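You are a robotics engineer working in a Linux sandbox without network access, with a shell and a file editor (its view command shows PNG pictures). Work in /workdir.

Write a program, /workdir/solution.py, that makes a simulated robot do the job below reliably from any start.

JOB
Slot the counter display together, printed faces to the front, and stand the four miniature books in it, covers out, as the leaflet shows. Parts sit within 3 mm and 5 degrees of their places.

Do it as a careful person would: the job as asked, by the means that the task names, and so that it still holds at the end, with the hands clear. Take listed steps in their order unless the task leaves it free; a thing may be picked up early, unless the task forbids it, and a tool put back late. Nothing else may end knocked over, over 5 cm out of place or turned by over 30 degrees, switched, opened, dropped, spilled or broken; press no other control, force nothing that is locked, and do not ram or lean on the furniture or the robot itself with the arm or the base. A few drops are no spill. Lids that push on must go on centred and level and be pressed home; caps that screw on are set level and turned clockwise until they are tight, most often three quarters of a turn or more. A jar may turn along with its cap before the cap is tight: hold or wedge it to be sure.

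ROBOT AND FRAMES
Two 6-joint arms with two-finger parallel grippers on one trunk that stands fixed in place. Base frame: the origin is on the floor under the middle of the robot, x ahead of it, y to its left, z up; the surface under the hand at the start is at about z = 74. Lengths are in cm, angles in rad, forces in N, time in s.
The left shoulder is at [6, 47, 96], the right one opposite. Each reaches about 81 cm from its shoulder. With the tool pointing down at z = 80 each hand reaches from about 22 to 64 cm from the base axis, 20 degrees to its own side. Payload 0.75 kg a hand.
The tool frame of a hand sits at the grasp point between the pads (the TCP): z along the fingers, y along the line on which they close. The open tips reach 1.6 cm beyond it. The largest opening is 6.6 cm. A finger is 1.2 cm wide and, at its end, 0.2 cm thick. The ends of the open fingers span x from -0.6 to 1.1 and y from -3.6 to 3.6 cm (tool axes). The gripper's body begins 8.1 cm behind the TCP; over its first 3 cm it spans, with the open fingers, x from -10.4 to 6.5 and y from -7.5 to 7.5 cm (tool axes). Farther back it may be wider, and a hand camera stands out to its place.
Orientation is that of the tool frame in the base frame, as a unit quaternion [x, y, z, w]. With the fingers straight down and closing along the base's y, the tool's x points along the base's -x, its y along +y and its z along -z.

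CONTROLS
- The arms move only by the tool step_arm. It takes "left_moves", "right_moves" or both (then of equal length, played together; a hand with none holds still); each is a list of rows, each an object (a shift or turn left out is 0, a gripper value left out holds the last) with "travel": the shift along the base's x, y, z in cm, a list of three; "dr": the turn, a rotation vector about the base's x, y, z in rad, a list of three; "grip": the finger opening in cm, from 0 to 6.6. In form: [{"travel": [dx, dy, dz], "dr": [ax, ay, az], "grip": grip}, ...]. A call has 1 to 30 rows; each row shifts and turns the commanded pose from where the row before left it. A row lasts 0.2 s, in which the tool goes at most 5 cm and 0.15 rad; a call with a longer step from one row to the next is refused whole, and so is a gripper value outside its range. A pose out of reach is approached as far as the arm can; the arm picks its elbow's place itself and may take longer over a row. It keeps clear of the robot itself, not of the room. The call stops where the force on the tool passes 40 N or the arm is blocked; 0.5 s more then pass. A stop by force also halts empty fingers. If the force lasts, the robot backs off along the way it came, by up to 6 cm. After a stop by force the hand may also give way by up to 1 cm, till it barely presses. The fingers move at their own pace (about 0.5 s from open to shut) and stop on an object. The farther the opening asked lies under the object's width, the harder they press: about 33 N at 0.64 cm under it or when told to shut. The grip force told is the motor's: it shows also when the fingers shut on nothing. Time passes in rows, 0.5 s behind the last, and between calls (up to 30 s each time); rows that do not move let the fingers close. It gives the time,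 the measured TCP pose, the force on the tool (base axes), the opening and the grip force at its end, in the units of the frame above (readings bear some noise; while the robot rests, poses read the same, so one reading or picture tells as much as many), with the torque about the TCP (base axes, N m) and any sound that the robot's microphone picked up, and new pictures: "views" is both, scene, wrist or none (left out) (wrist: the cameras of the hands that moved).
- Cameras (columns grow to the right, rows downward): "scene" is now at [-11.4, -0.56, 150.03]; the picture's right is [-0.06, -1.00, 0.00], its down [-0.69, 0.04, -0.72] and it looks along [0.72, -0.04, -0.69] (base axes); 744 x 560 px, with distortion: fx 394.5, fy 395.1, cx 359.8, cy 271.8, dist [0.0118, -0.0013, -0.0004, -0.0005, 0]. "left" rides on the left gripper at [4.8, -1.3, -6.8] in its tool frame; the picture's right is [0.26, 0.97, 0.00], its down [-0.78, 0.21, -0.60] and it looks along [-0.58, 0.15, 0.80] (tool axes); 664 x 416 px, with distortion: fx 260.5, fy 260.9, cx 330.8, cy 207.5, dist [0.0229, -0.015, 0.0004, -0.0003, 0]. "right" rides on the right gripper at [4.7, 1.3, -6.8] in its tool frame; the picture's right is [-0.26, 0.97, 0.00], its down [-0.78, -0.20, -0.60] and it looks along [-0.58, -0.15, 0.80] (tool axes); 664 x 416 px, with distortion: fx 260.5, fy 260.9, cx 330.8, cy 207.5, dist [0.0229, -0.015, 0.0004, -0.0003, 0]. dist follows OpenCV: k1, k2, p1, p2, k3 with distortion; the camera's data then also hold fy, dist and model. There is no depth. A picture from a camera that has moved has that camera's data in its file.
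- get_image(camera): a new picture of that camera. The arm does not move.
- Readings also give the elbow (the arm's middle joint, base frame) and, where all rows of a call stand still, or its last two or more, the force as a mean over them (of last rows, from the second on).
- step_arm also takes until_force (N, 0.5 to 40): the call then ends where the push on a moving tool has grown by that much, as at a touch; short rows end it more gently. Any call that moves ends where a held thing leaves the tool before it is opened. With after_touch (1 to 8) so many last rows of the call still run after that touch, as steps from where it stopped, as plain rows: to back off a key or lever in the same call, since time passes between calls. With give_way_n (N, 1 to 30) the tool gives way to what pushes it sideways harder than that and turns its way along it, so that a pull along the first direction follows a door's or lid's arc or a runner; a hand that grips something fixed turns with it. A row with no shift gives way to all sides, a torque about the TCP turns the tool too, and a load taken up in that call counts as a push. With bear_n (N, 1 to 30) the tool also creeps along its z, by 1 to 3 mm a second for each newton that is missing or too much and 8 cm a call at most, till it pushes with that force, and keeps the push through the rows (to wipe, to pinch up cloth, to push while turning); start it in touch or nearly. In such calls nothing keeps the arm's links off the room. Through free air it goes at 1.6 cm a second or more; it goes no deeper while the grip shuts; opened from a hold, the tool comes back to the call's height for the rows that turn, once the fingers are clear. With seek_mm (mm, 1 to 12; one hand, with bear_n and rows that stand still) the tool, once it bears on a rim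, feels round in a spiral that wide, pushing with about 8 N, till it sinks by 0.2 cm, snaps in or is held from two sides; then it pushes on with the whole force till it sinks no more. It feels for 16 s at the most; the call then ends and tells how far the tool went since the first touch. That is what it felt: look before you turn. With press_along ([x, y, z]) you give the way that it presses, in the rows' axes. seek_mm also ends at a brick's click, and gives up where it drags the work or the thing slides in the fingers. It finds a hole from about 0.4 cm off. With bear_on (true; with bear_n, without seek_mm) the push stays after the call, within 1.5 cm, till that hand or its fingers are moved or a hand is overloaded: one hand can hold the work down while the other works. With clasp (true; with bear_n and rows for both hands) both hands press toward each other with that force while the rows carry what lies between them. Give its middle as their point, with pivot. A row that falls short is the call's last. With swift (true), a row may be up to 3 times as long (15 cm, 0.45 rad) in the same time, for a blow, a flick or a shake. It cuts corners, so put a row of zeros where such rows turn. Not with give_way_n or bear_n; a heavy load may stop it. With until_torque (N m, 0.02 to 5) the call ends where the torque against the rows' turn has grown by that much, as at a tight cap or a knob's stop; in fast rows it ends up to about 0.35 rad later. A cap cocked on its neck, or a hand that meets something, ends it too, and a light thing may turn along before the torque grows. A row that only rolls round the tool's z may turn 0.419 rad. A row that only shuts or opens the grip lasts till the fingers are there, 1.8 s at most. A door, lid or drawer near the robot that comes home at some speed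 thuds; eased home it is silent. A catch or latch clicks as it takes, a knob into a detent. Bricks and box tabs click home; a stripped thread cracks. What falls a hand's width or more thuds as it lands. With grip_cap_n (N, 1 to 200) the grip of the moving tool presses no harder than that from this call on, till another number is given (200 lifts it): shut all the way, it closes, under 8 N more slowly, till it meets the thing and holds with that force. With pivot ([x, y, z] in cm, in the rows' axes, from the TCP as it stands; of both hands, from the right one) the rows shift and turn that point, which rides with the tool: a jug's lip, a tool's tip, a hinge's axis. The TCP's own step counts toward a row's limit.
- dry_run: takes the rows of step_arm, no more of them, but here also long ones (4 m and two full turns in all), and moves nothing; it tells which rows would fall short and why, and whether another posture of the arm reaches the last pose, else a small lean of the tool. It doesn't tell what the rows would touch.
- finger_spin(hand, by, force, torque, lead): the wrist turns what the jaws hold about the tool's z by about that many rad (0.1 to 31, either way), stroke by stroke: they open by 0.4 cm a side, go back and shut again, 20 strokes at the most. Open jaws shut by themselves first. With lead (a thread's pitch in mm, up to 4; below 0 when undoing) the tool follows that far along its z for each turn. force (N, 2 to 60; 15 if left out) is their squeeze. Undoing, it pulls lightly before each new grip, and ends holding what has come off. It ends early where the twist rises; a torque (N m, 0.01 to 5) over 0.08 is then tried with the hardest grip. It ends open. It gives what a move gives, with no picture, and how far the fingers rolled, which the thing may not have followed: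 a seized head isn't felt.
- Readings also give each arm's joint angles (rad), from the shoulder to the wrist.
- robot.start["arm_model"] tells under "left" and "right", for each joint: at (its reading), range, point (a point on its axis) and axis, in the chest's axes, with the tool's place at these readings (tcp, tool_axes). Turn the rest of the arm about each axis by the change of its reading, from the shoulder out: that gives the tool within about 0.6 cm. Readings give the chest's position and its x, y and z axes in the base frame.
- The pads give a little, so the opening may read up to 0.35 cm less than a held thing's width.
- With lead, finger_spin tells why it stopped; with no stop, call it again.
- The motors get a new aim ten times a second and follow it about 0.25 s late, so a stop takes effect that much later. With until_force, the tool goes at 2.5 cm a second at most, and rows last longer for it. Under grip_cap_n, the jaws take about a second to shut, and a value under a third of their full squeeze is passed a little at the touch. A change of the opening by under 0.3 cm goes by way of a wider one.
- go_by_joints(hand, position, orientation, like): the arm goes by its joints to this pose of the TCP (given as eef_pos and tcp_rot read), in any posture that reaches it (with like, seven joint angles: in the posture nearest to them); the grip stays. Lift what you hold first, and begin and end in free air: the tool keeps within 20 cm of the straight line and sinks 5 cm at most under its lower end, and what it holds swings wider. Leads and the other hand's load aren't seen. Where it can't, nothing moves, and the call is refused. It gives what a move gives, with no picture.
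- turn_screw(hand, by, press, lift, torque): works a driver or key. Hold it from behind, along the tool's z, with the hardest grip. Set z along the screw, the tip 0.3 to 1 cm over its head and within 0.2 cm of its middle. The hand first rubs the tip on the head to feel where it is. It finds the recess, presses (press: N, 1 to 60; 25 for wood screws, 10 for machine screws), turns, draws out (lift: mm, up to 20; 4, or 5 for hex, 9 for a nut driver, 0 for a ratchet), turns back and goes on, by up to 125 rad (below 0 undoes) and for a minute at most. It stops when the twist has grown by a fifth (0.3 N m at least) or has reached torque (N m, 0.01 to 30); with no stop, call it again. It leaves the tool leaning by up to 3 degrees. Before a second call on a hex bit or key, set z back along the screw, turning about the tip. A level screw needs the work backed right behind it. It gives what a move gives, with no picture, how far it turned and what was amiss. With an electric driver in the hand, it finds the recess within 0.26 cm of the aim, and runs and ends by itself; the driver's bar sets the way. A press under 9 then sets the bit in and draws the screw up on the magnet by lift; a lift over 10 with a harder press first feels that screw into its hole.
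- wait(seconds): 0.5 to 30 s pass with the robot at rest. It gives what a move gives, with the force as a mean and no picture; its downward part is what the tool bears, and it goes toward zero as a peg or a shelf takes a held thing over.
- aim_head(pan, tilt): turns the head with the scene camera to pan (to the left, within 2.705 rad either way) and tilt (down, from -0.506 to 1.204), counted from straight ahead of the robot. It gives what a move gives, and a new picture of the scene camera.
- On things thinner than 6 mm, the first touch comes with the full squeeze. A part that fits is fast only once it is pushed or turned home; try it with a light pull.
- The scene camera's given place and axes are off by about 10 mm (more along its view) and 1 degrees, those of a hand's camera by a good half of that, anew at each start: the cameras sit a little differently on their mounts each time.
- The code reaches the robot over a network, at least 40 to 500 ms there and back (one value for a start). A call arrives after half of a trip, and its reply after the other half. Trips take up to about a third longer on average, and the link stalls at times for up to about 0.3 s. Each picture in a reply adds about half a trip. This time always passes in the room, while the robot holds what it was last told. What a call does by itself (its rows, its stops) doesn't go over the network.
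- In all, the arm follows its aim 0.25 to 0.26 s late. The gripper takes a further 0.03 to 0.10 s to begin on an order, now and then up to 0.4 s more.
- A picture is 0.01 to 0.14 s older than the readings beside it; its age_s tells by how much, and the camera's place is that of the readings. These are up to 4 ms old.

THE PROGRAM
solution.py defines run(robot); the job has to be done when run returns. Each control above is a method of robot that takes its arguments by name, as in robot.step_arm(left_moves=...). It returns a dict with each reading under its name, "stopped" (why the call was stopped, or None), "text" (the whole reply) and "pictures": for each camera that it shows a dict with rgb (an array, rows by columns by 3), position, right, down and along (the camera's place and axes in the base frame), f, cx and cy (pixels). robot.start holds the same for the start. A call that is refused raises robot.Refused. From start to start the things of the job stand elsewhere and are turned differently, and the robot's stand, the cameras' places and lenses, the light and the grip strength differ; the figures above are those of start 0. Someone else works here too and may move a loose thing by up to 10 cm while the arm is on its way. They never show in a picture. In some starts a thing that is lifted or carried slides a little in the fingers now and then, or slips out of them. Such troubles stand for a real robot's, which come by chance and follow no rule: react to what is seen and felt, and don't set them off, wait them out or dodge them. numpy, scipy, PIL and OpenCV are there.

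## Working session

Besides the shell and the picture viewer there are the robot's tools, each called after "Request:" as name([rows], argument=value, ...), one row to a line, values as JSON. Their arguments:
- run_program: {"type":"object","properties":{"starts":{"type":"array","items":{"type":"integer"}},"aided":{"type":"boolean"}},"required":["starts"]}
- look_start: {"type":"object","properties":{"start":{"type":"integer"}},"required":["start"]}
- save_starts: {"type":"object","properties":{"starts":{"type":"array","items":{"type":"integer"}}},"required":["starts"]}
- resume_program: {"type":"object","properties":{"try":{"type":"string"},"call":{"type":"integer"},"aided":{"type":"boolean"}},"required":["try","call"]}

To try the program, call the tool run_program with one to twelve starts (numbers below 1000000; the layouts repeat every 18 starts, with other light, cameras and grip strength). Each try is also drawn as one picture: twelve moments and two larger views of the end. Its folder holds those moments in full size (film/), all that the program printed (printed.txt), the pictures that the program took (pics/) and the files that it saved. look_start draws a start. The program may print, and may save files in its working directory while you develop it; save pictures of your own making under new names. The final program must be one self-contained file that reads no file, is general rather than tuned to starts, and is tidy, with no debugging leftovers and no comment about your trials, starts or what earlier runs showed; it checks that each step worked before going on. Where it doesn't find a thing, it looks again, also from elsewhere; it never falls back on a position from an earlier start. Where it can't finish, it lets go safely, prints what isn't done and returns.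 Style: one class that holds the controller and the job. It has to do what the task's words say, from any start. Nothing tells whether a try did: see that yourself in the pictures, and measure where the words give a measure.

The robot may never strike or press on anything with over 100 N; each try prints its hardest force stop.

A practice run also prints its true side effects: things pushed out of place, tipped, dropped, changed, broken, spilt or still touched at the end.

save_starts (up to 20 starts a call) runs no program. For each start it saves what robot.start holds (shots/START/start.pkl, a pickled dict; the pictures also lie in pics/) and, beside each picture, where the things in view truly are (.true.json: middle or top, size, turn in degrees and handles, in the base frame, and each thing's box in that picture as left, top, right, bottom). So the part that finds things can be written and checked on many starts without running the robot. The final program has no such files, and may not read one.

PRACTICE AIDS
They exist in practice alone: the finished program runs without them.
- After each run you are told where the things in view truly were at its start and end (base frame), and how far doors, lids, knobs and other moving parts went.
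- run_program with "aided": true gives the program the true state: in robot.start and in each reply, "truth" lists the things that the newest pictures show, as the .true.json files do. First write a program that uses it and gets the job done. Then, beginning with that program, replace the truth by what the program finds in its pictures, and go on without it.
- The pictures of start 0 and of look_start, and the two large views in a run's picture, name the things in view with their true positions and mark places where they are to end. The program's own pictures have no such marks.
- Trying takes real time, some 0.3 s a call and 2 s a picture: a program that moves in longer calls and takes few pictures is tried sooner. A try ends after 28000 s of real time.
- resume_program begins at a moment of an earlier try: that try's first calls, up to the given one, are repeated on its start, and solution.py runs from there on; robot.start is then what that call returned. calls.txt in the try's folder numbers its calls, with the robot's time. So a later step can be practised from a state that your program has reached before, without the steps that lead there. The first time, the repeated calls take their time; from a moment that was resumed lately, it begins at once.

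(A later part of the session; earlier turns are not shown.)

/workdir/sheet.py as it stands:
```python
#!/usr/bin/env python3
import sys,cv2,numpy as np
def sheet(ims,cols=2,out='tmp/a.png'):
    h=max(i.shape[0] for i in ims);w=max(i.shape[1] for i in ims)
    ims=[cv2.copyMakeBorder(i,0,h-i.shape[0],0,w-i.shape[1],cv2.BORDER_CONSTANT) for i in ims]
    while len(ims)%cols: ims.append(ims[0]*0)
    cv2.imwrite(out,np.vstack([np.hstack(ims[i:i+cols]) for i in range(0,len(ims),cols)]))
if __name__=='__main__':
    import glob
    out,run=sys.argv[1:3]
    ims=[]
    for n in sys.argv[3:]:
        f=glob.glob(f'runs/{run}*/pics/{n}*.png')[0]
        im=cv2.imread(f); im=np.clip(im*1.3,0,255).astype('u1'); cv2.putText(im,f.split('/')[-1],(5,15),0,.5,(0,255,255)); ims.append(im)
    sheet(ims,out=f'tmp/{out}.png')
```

View /workdir/tmp/a.png

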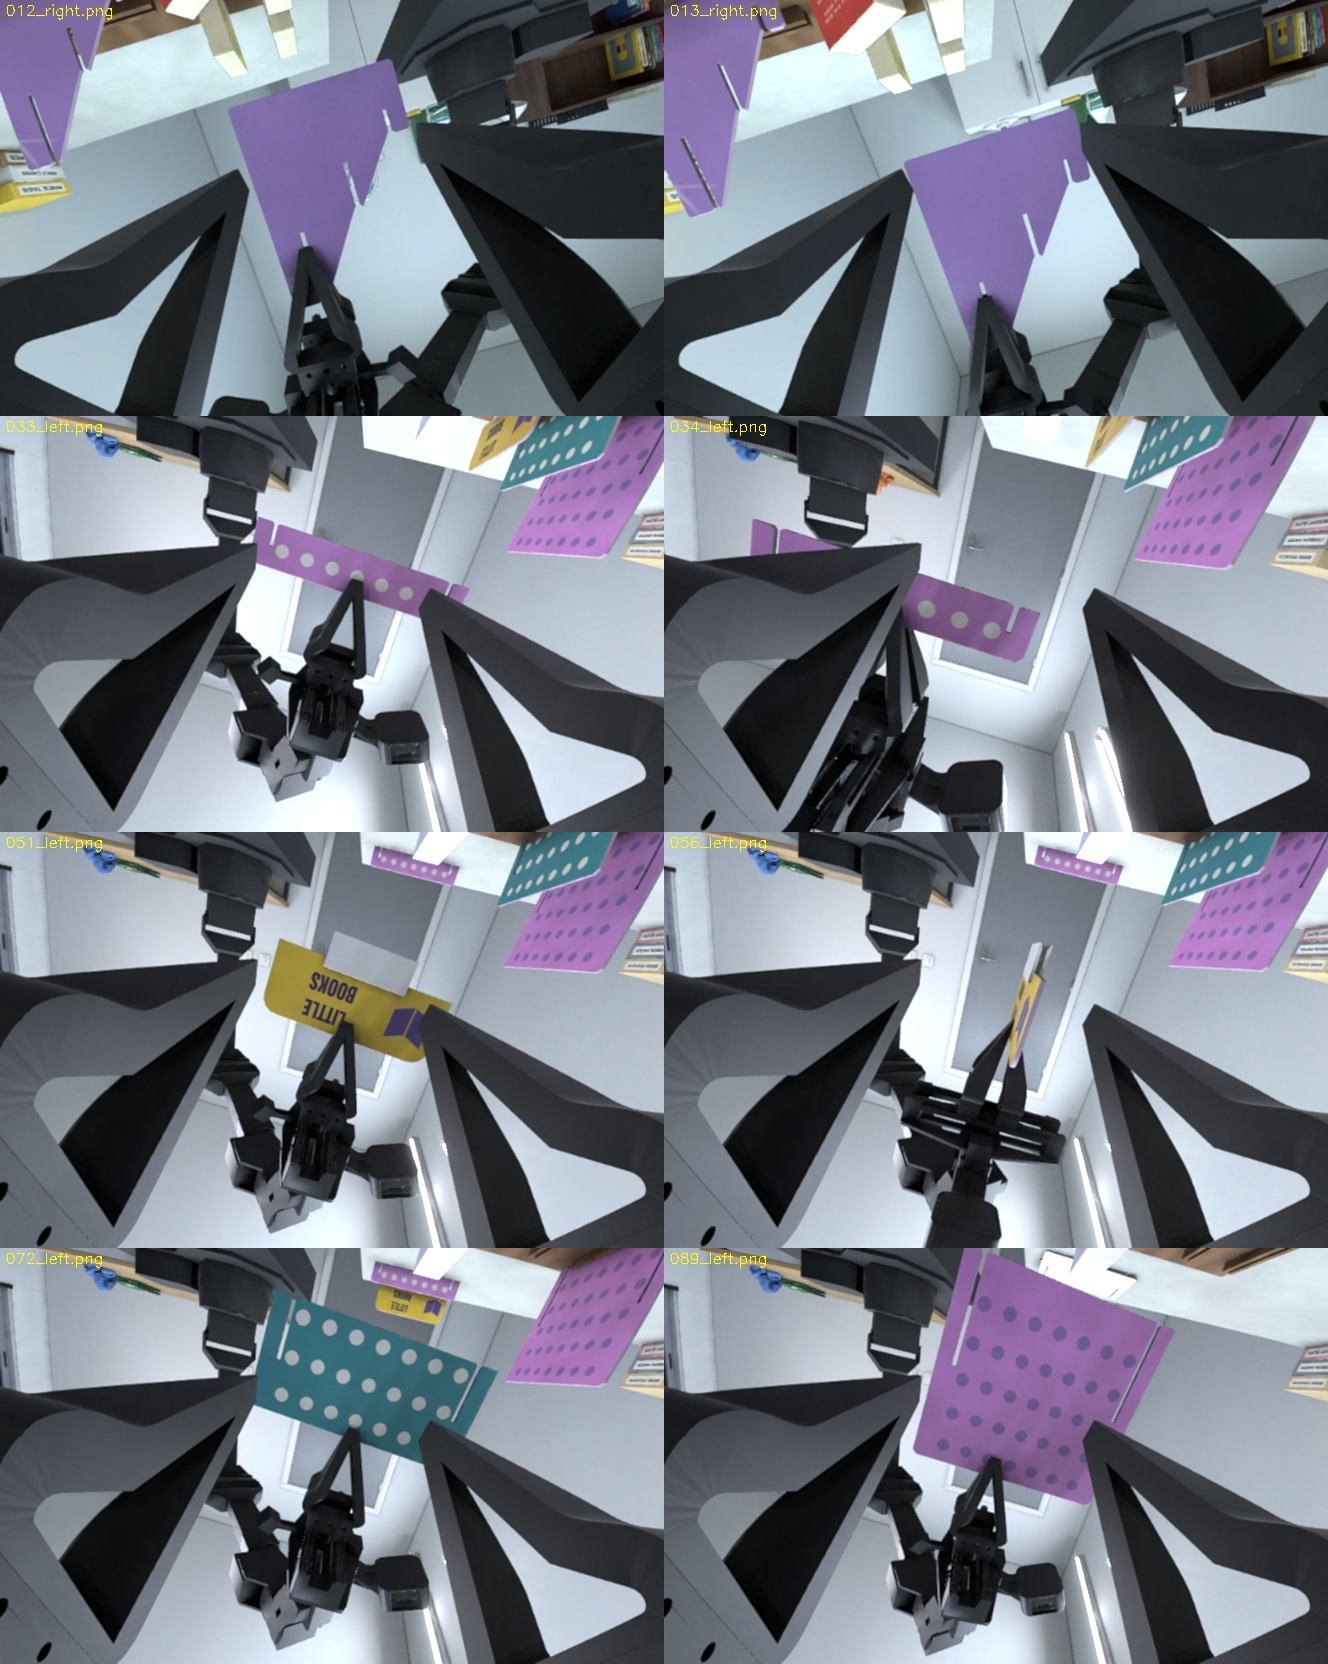

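View /workdir/tmp/b.png

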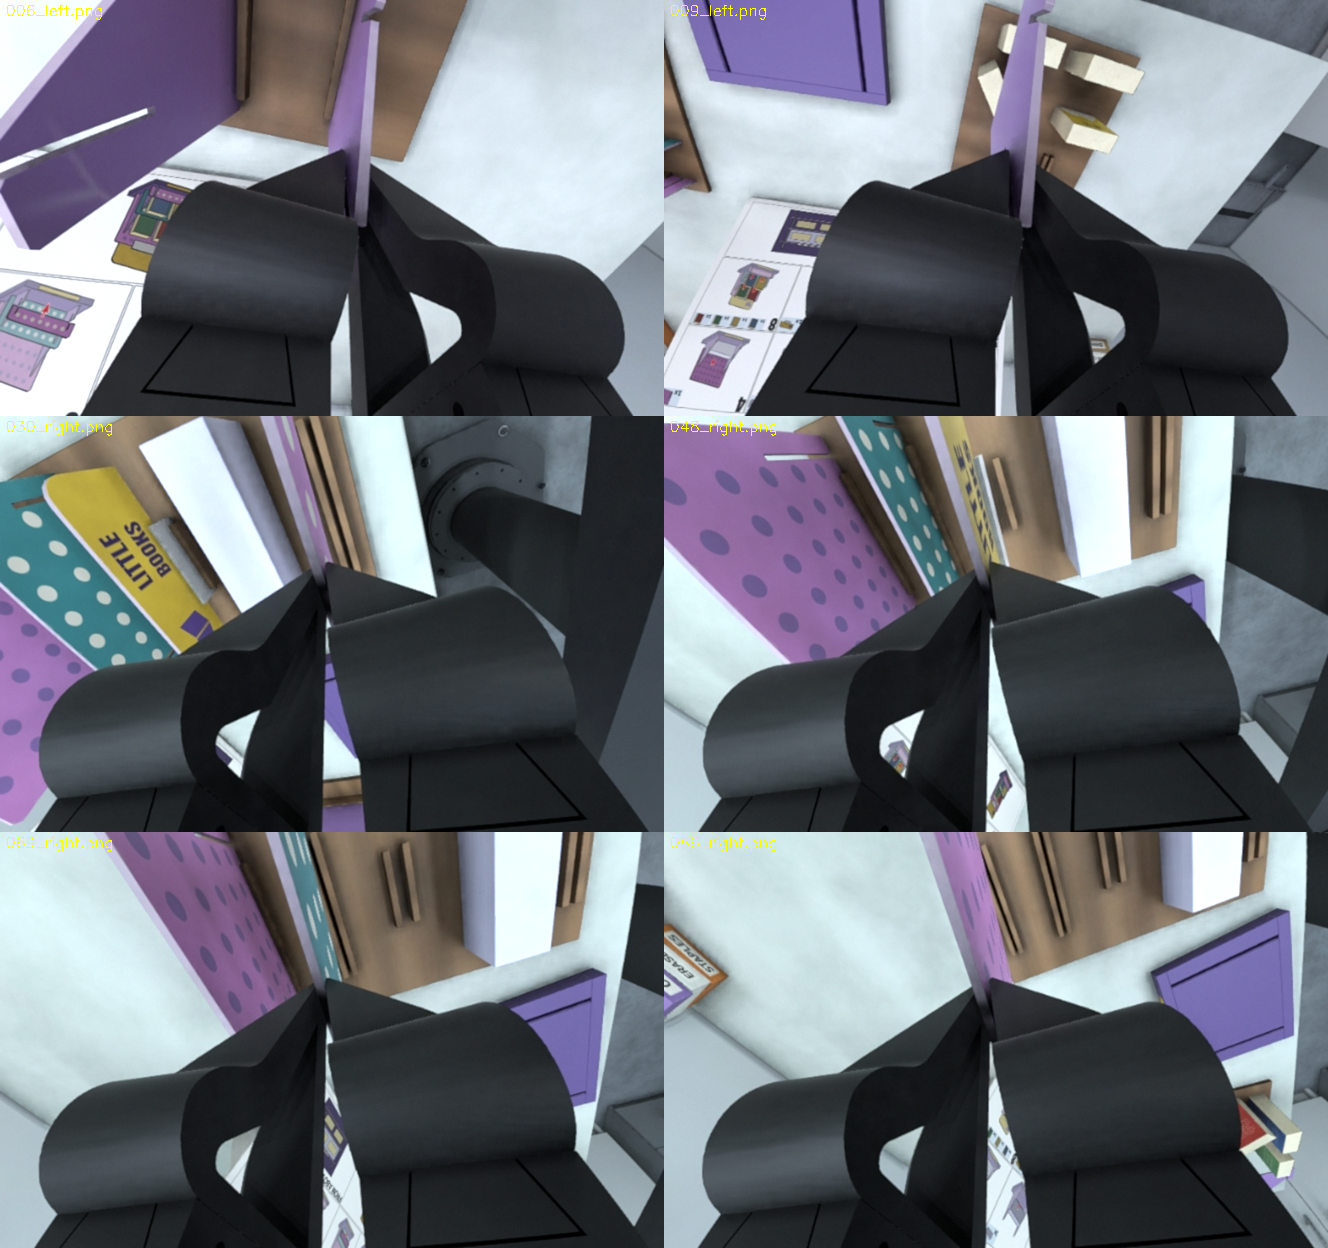

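```bash
cd /workdir; cat > geo.py <<'EOF'
import cv2,numpy as np,json,glob
from scipy.spatial.transform import Rotation as Rot
from scipy.optimize import least_squares
def load(run,n):
    f=glob.glob(f'runs/{run}*/pics/{n}*.png')[0]
    c=json.load(open(f[:-3]+'json')); c['im']=cv2.imread(f)
    c['K']=np.array([[c['f'],0,c['cx']],[0,c['fy'],c['cy']],[0,0,1]]); c['D']=np.array(c['dist'],float)
    return c
def pnp(c,P,uv):
    P=np.array(P,float);uv=np.array(uv,float)
    ok,r,t=cv2.solvePnP(P,uv,c['K'],c['D'],flags=cv2.SOLVEPNP_SQPNP)
    r,t=cv2.solvePnPRefineLM(P,uv,c['K'],c['D'],r,t)
    print('res',(cv2.projectPoints(P,r,t,c['K'],c['D'])[0][:,0]-uv).round(1).tolist(),'cam',(-cv2.Rodrigues(r)[0].T@t).ravel().round(1))
    return r,t
def rect(c,r,t,u0,u1,v0,v1,S=50,w=0,grid=True,gain=1.3):
    u,v=np.meshgrid(np.arange(u0,u1,1/S),np.arange(v1,v0,-1/S))
    P=np.stack([u,v,u*0+w],-1).reshape(-1,3)
    m=cv2.projectPoints(P,r,t,c['K'],c['D'])[0].reshape(u.shape+(2,)).astype('f4')
    im=cv2.remap(c['im'],m[...,0],m[...,1],cv2.INTER_CUBIC)
    im=np.clip(im*gain,0,255).astype('u1')
    if grid:
        g=im.copy()
        for a in range(int(np.ceil(u0)),int(u1)+1):
            x=int(round((a-u0)*S)); cv2.line(g,(x,0),(x,9999),(0,255,0),1); cv2.putText(im,str(a),(x+2,12),0,.4,(0,0,255))
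        for a in range(int(np.ceil(v0)),int(v1)+1):
            y=int(round((v1-a)*S)); cv2.line(g,(0,y),(9999,y),(0,255,0),1); cv2.putText(im,str(a),(2,y-2),0,.4,(0,0,255))
        im=cv2.addWeighted(im,.7,g,.3,0)
    return im
def zoom(c,x0,y0,x1,y1,k=4,gain=1.3):
    im=cv2.resize(c['im'][y0:y1,x0:x1],None,fx=k,fy=k,interpolation=cv2.INTER_CUBIC)
    im=np.clip(im*gain,0,255).astype('u1')
    for x in range((x0//20+1)*20,x1,20): X=int((x-x0+.5)*k); cv2.line(im,(X,0),(X,8),(0,0,255)); cv2.putText(im,str(x),(X-10,20),0,.35,(0,0,255))
    for y in range((y0//20+1)*20,y1,20): Y=int((y-y0+.5)*k); cv2.line(im,(0,Y),(8,Y),(0,0,255)); cv2.putText(im,str(y),(10,Y+4),0,.35,(0,0,255))
    return im
EOF
python3 -c "
from geo import *; from sheet import sheet
a=load('006_start15','012'); b=load('005','015')
sheet([zoom(a,210,40,430,320,3),zoom(b,290,130,430,335,4)])"
```

```text
(no output)
```

View /workdir/tmp/a.png

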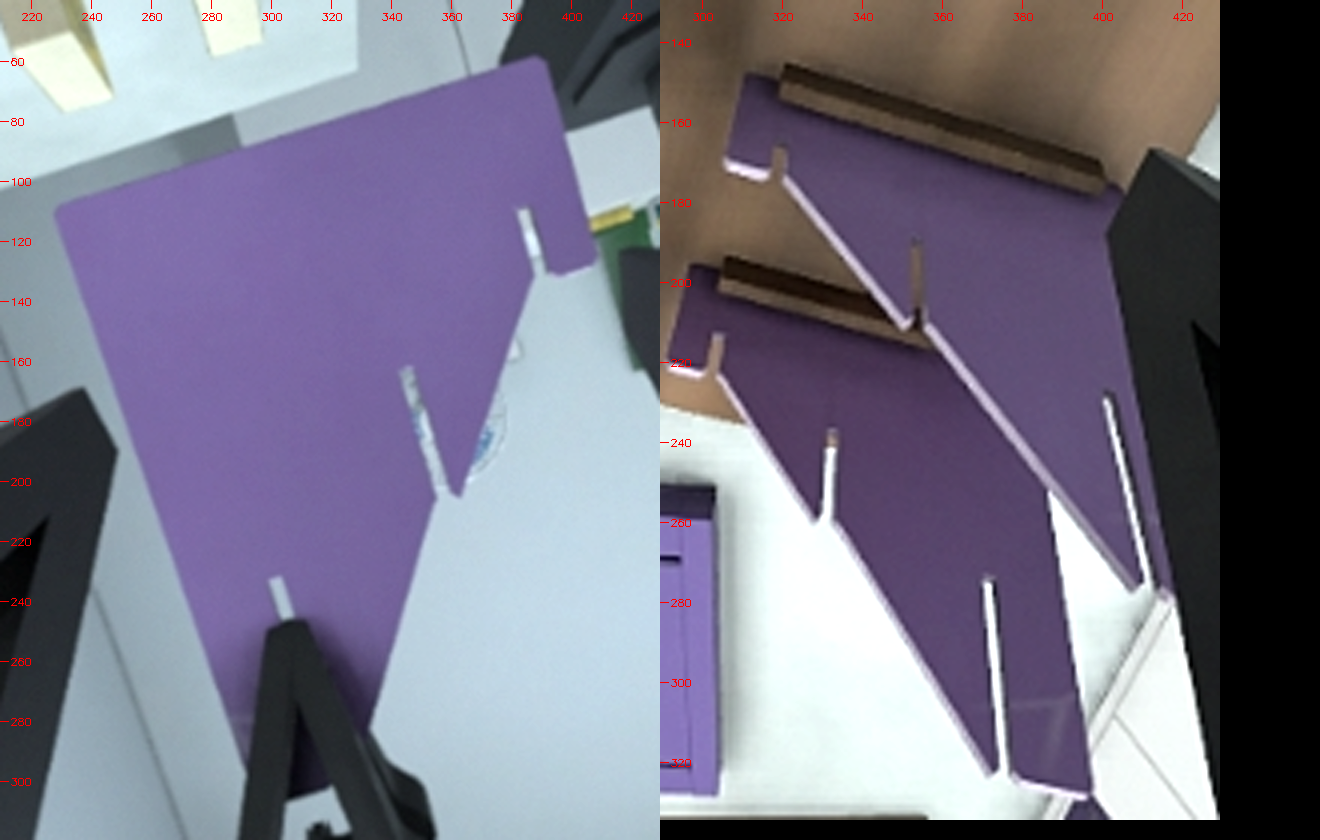

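```bash
cd /workdir; cat >> geo.py <<'EOF'
def unproj(c,r,t,uv,w=0):
    n=cv2.undistortPoints(np.array(uv,float).reshape(-1,1,2),c['K'],c['D'])[:,0]
    R=cv2.Rodrigues(np.array(r,float))[0]; o=-R.T@np.ravel(t); d=np.c_[n,np.ones(len(n))]@R
    return (o+d*((w-o[2])/d[:,2])[:,None])[:,:2]
def refine(c,r,t,segs,score,w=0,rng=4,it=4):
    "segs: list of (p0,p1) in plane; score image: high inside"
    from scipy.ndimage import map_coordinates as mc
    x=np.r_[np.ravel(r),np.ravel(t)]
    for k in range(it):
        obs=[]
        for p0,p1 in segs:
            p0=np.array(p0,float);p1=np.array(p1,float);L=np.linalg.norm(p1-p0);d=(p1-p0)/L;n=np.array([d[1],-d[0]])
            P=p0+np.arange(0,L,.15)[:,None]*d
            pr=lambda P:cv2.projectPoints(np.c_[P,np.full(len(P),w)],x[:3],x[3:],c['K'],c['D'])[0][:,0]
            a=pr(P);b=pr(P+.01*d)-a;b/=np.linalg.norm(b,axis=1)[:,None];N=np.c_[b[:,1],-b[:,0]]
            N*=np.sign(((pr(P+.01*n)-a)*N).sum(1))[:,None]
            s=np.arange(-rng,rng+.01,.25);Q=a[:,None]+s[None,:,None]*N[:,None]
            v=mc(score,[Q[...,1],Q[...,0]],order=3,mode='nearest');g=-np.gradient(v,axis=1)
            for i in range(len(P)):
                j=g[i].argmax()
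                if 0<j<len(s)-1 and g[i,j]>1.0:
                    o=s[j]+.25*.5*(g[i,j-1]-g[i,j+1])/(g[i,j-1]-2*g[i,j]+g[i,j+1])
                    obs.append((a[i]+o*N[i],n,n@p0))
        U=np.array([o[0] for o in obs]);Nn=np.array([o[1] for o in obs]);C=np.array([o[2] for o in obs])
        f=lambda x:(unproj(c,x[:3],x[3:],U,w)*Nn).sum(1)-C
        res=least_squares(f,x,loss='cauchy',f_scale=.02);x=res.x; rng=max(2,rng-1)
    print('fit',len(obs),np.median(np.abs(res.fun)).round(4),'cam',(-cv2.Rodrigues(x[:3])[0].T@x[3:]).round(1))
    return x[:3],x[3:]
def sat(c):
    im=c['im'].astype(float); return im.max(2)-im.min(2)
EOF
python3 -c "
from geo import *; from sheet import sheet
a=load('006_start15','012')
r,t=pnp(a,[[6,0,0],[-6,0,0],[-6,5,0],[6,15.4,0]],[[227.3,108.3],[390.7,57.3],[409,127],[296,310]])
im=a['im'].astype(float); sc=(im[...,0]+im[...,2])/2-im[...,1]
r,t=refine(a,r,t,[((-5.5,0),(5.5,0)),((6,.5),(6,14)),((-6,4.5),(-6,.5)),((5.1,15.4),(4.2,15.4))],sc)
A=rect(a,r,t,-7,7,-1,16)
b=load('006_start15','089')
r,t=pnp(b,[[9,0,0],[-9,0,0],[-9,17,0],[9,17,0]],[[301,-12],[511,82],[425,258],[248,204]])
im=b['im'].astype(float); sc=(im[...,0]+im[...,2])/2-im[...,1]
r,t=refine(b,r,t,[((-7,0),(7,0)),((9,1.5),(9,16)),((-9,9),(-9,.5)),((8,17),(-8,17))],sc,rng=7,it=7)
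B=rect(b,r,t,-10,10,-1,18,S=45)
cv2.imwrite('tmp/a.png',np.hstack([A,B[:850]]))
"
```

```text
res [[-0.1, -0.1], [-0.4, 0.1], [0.5, 0.1], [-0.0, -0.1]] cam [ 1.4  7.1 19.1]
fit 189 0.0123 cam [ 1.3  6.8 19. ]
res [[1.1, 0.9], [0.6, -0.9], [-0.5, -0.9], [-1.5, 0.7]] cam [ 5.5  8.4 22.8]
fit 342 0.0166 cam [ 4.8  8.1 23.3]
```

View /workdir/tmp/a.png

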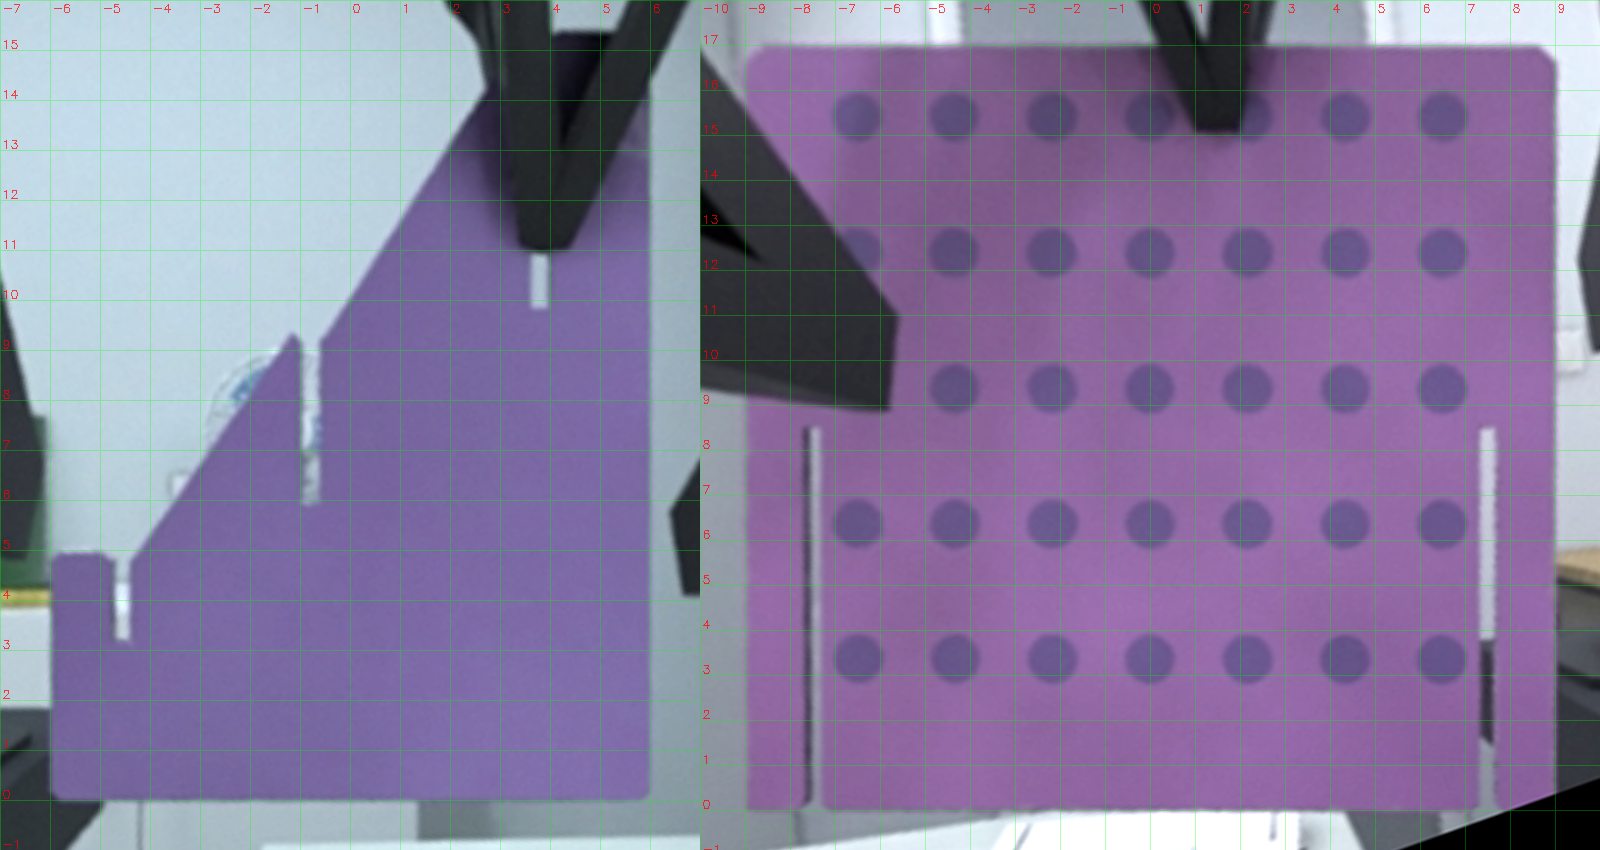

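```bash
cd /workdir; python3 -c "
from geo import *; from sheet import sheet
b=load('006_start15','072')
r,t=pnp(b,[[9,0,0],[-9,0,0],[-9,8.8,0],[9,8.8,0]],[[274,44],[498,125],[443,222],[250,157]])
im=b['im'].astype(float); sc=(im[...,0]+im[...,1])/2-im[...,2]
r,t=refine(b,r,t,[((-7,0),(7,0)),((9,.5),(9,5)),((-9,5),(-9,.5)),((8,8.8),(-7,8.8))],sc,rng=7,it=7)
A=rect(b,r,t,-10,10,-1,10,S=33)
b=load('006_start15','034')
r,t=pnp(b,[[9,0,0],[-9,0,0],[-9,3.6,0],[0,1.9,0],[-2.17,1.9,0],[-6.5,1.9,0]],[[88,102],[377,198],[357,249],[229,183],[262,193],[328,214]])
im=b['im'].astype(float); sc=(im[...,0]+im[...,2])/2-im[...,1]
r,t=refine(b,r,t,[((-7,0),(-2,0)),((3,0),(7,0)),((9,.3),(9,2)),((-9,3),(-9,.5)),((-2,3.6),(-8,3.6))],sc,rng=5,it=7)
B=rect(b,r,t,-10,10,-1,10,S=33)
b=load('006_start15','051')
r,t=pnp(b,[[7.5,2,0],[-7.5,2,0],[-7.5,8,0],[7.5,8,0]],[[279,106],[453,169],[420,235],[260,175]])
im=b['im'].astype(float); sc=(im[...,2]+im[...,1])/2-im[...,0]
C=rect(b,r,t,-10,10,-1,10,S=33)
D=zoom(load('006_start15','056'),320,95,420,185,4)
b=load('005','006'); E=zoom(b,270,0,400,240,3,1.8)
b=load('006_start15','006'); F=zoom(b,0,60,170,260,3,1.5)
sheet([A,B,C,D]); sheet([E,F],out='tmp/b.png')
"
```

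```text
res [[-0.3, -0.4], [-0.3, 0.0], [0.2, 0.3], [0.6, 0.1]] cam [ 2.2  1.9 22. ]
fit 241 0.0164 cam [ 2.   3.7 21.9]
res [[-0.3, 0.8], [-0.6, 0.5], [-0.1, 0.7], [-0.0, -1.5], [0.6, -0.5], [0.5, -0.0]] cam [-5.9 -2.7 15.8]
fit 125 0.0143 cam [-6.  -3.3 15.8]
res [[-0.3, 0.0], [-0.4, 0.4], [0.7, -0.1], [0.2, -0.3]] cam [-0.2  2.2 22.1]
```

View /workdir/tmp/a.png

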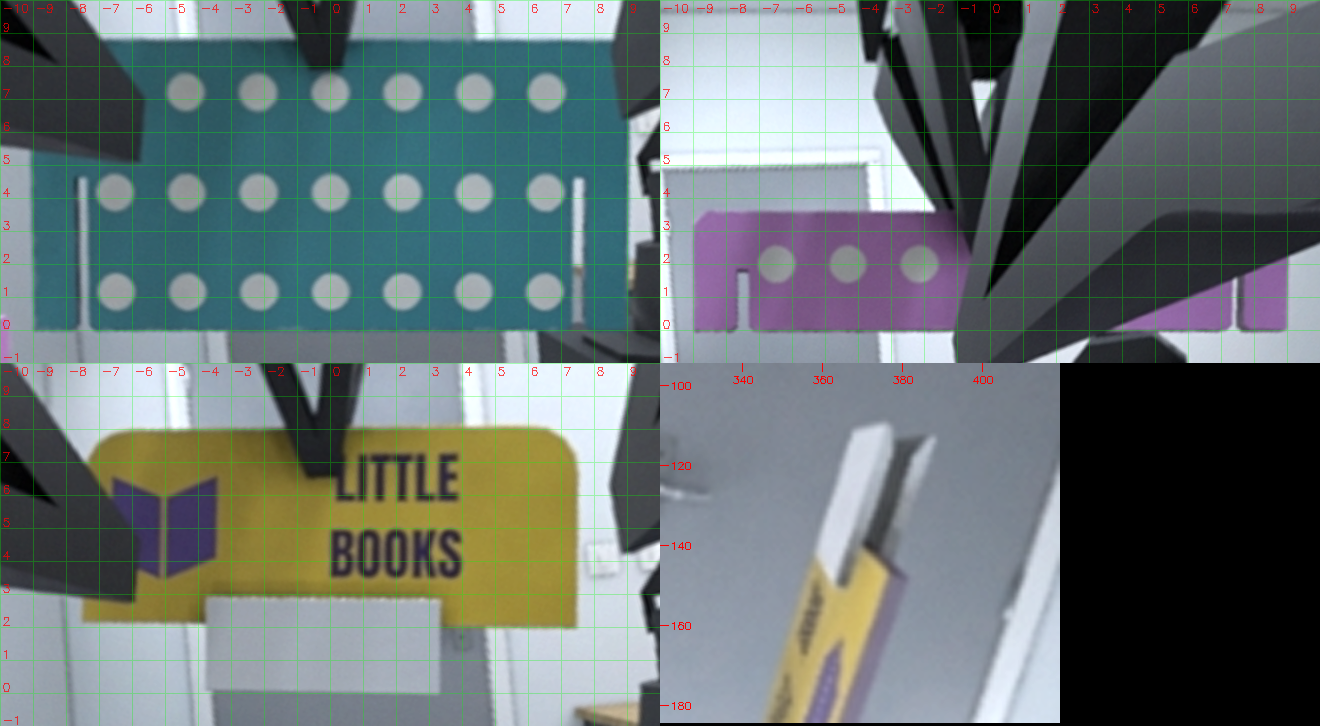

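View /workdir/tmp/b.png

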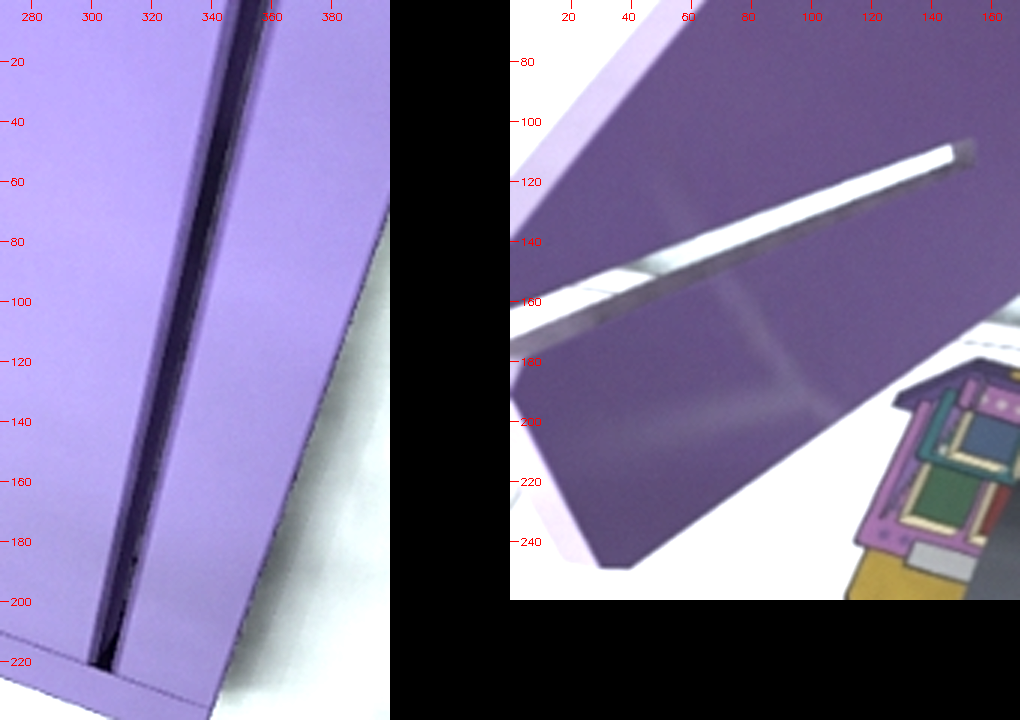

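```bash
cd /workdir; python3 -c "
from geo import *; from sheet import sheet
b=load('005','005')
r,t=pnp(b,[[-10,-7.3,0],[-10,7.3,0],[-7.5,-6,0],[-7.5,6,0],[7.5,-6,0]],[[355,73],[339,257],[309,84],[310,245],[22,73]])
im=b['im'].astype(float); sc=im[...,0]*1.0-im[...,1]*.8
r,t=refine(b,r,t,[((-10,7),(-10,-7)),((0,7.3),(-9.5,7.3)),((-9.5,-7.3),(8,-7.3))],sc,rng=4,it=4)
A=rect(b,r,t,-11,11,-8.5,8.5,S=40)
b=load('005','007')
r,t=pnp(b,[[-10,-7.3,0],[-10,7.3,0],[10,-7.3,0],[10,7.3,0],[-10,-7.3,-2],[-10,7.3,-2]],[[242,73],[522,149],[244,281],[377,307],[254,62],[512,133]])
im=b['im'].astype(float); sc=im[...,0]*1.0-im[...,1]*.8
r,t=refine(b,r,t,[((-10,7),(-10,-7)),((-3,7.3),(-9.5,7.3)),((-9.5,-7.3),(9,-7.3)),((10,-6),(10,6))],sc,rng=4,it=4)
B=rect(b,r,t,-11,0,-8.5,8.5,S=40)
cv2.imwrite('tmp/a.png',np.hstack([A,B]))
"; python3 sheet.py b 006_start15 003 026 044 066
```

```text
res [[-2.7, -5.0], [-1.7, -0.6], [4.1, 4.3], [-0.5, 1.4], [0.2, 0.1]] cam [-4.4 -6.3 18.1]
fit 259 0.0105 cam [-7.9 -8.9 15.6]
res [[-0.1, 0.5], [1.6, 2.6], [-1.3, -0.4], [4.3, -0.2], [0.3, -2.1], [-3.6, -0.8]] cam [-15.3  -3.3  12.5]
fit 305 0.0102 cam [-15.2  -3.   12.8]
```

View /workdir/tmp/a.png

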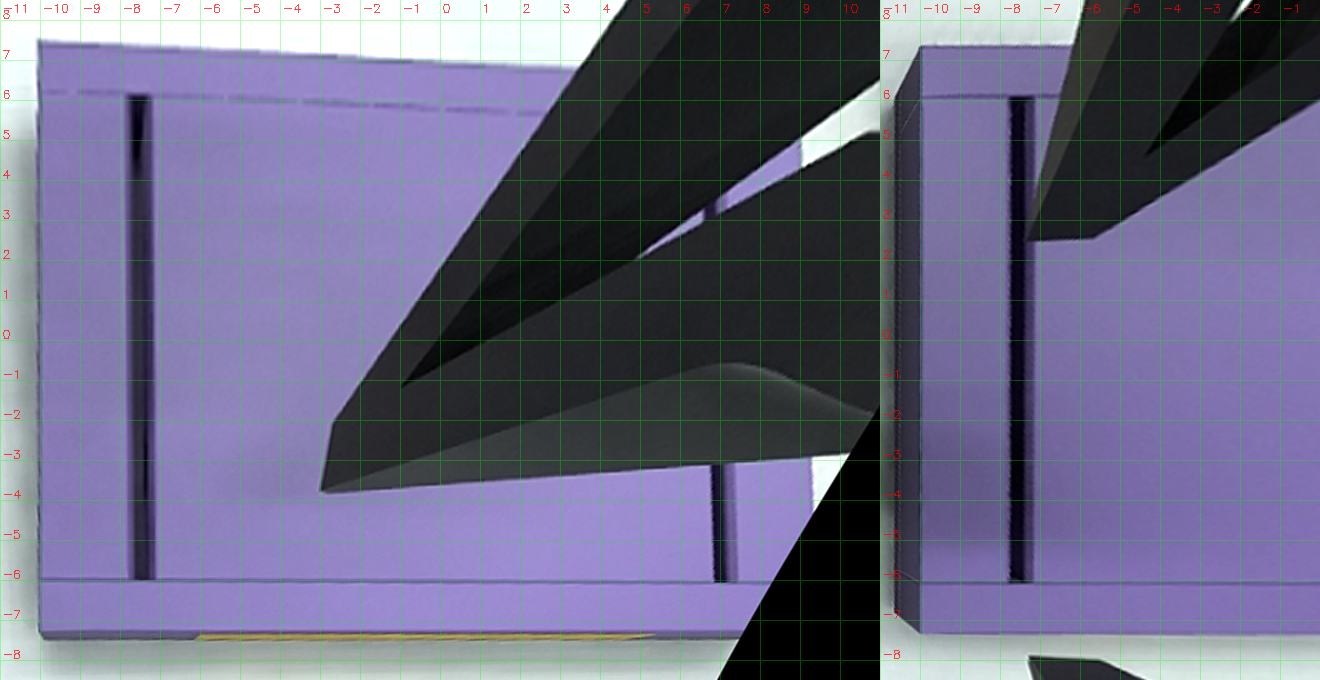

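```bash
cd /workdir; python3 -c "
from geo import *; from sheet import sheet
def show(run,n,pts):
    c=load(run,n); im=cv2.blur(c['im'].astype(float),(3,3))[...,::-1]
    W=im[pts['table'][1],pts['table'][0]]
    print(run,n)
    for k,(x,y) in pts.items():
        v=im[y,x]; l=np.log((v+4)/(W+4)); print('  %-12s'%k,v.round(0),'L %.2f a %.2f b %.2f'%(l.mean(),l[0]-l[1],l[2]-(l[0]+l[1])/2))
show('005','003',dict(table=(150,60),plinth=(280,170),plinthside=(325,102),label=(280,110),wood=(425,130),blue=(520,70),cream=(555,100),creamside=(455,180),red=(480,175),yellow=(610,175),green=(620,100),side=(540,320),back=(160,360),teal=(160,295),finger=(100,160),finger2=(520,260),slot=(332,160),floor=(60,20)))
show('005','077',dict(table=(150,150),plinth=(560,110),wood=(280,195),steptop=(370,175),stepside=(370,150),header=(320,260),clip=(365,226),teal=(330,300),back=(380,362),lip=(380,101)))
show('006_start15','048',dict(table=(100,230) if 0 else (545,60),wood=(380,80),steptop=(440,60),stepside=(400,100),header=(290,30),back=(90,110),teal=(215,40),rim=(270,20),finger=(450,260),rail=(497,50)))
show('006_start15','009',dict(table=(500,180),plinth=(120,40),wood=(440,40),side=(350,90),rim=(372,90),cream=(440,68),finger=(260,250)))
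"; python3 -c "
from geo import *; from sheet import sheet
sheet([zoom(load('005','013'),0,100,664,416,2,2.2),zoom(load('006_start15','009'),0,100,664,416,2,2.2)],cols=1)"
```

```text
005 003
  table        [194. 207. 204.] L 0.00 a 0.00 b 0.00
  plinth       [103.  96. 136.] L -0.58 a 0.13 b 0.28
  plinthside   [ 87.  78. 118.] L -0.75 a 0.16 b 0.32
  label        [87. 77. 62.] L -0.96 a 0.18 b -0.29
  wood         [111.  92.  73.] L -0.78 a 0.25 b -0.33
  blue         [40. 59. 94.] L -1.15 a -0.30 b 0.60
  cream        [204. 205. 183.] L -0.02 a 0.06 b -0.13
  creamside    [136. 133. 113.] L -0.45 a 0.08 b -0.18
  red          [89. 34. 27.] L -1.46 a 0.96 b -0.68
  yellow       [124. 112.  51.] L -0.79 a 0.16 b -0.81
  green        [ 87. 101.  83.] L -0.78 a -0.08 b -0.14
  side         [ 90.  74. 107.] L -0.79 a 0.25 b 0.24
  back         [ 88.  71. 108.] L -0.80 a 0.27 b 0.28
  teal         [49. 91. 94.] L -0.96 a -0.53 b 0.31
  finger       [20. 22. 23.] L -2.07 a 0.01 b 0.07
  finger2      [22. 24. 26.] L -2.00 a 0.00 b 0.07
  slot         [69. 62. 94.] L -0.97 a 0.17 b 0.33
  floor        [72. 78. 81.] L -0.93 a -0.01 b 0.05
005 077
  table        [175. 184. 175.] L 0.00 a 0.00 b 0.00
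  plinth       [100.  87. 133.] L -0.51 a 0.19 b 0.37
  wood         [108.  89.  70.] L -0.69 a 0.24 b -0.30
  steptop      [204. 210. 223.] L 0.17 a 0.02 b 0.10
  stepside     [ 94.  91. 100.] L -0.61 a 0.08 b 0.10
  header       [130. 109.  37.] L -0.76 a 0.21 b -1.08
  clip         [111. 112. 109.] L -0.46 a 0.05 b 0.00
  teal         [46. 89. 86.] L -0.89 a -0.56 b 0.30
  back         [ 90.  71. 104.] L -0.69 a 0.28 b 0.28
  lip          [111.  78. 107.] L -0.58 a 0.39 b 0.15
006_start15 048
  table        [180. 199. 203.] L 0.00 a 0.00 b 0.00
  wood         [73. 64. 55.] L -1.07 a 0.22 b -0.28
  steptop      [185. 201. 232.] L 0.06 a 0.02 b 0.11
  stepside     [101. 106. 118.] L -0.57 a 0.06 b 0.06
  header       [112. 106.  78.] L -0.67 a 0.15 b -0.39
  back         [ 87.  71. 110.] L -0.77 a 0.30 b 0.25
  teal         [45. 86. 93.] L -0.97 a -0.49 b 0.30
  rim          [147. 145. 166.] L -0.24 a 0.12 b 0.06
  finger       [39. 43. 45.] L -1.46 a 0.01 b 0.02
  rail         [45. 36. 26.] L -1.63 a 0.31 b -0.45
006_start15 009
  table        [161. 172. 179.] L 0.00 a 0.00 b 0.00
  plinth       [ 98.  88. 141.] L -0.46 a 0.17 b 0.34
  wood         [100. 109. 113.] L -0.45 a -0.01 b 0.01
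  side         [114. 100. 143.] L -0.36 a 0.19 b 0.21
  rim          [130. 122. 146.] L -0.25 a 0.12 b 0.08
  cream        [181. 181. 171.] L 0.04 a 0.07 b -0.13
  finger       [43. 44. 50.] L -1.26 a 0.03 b 0.05
```

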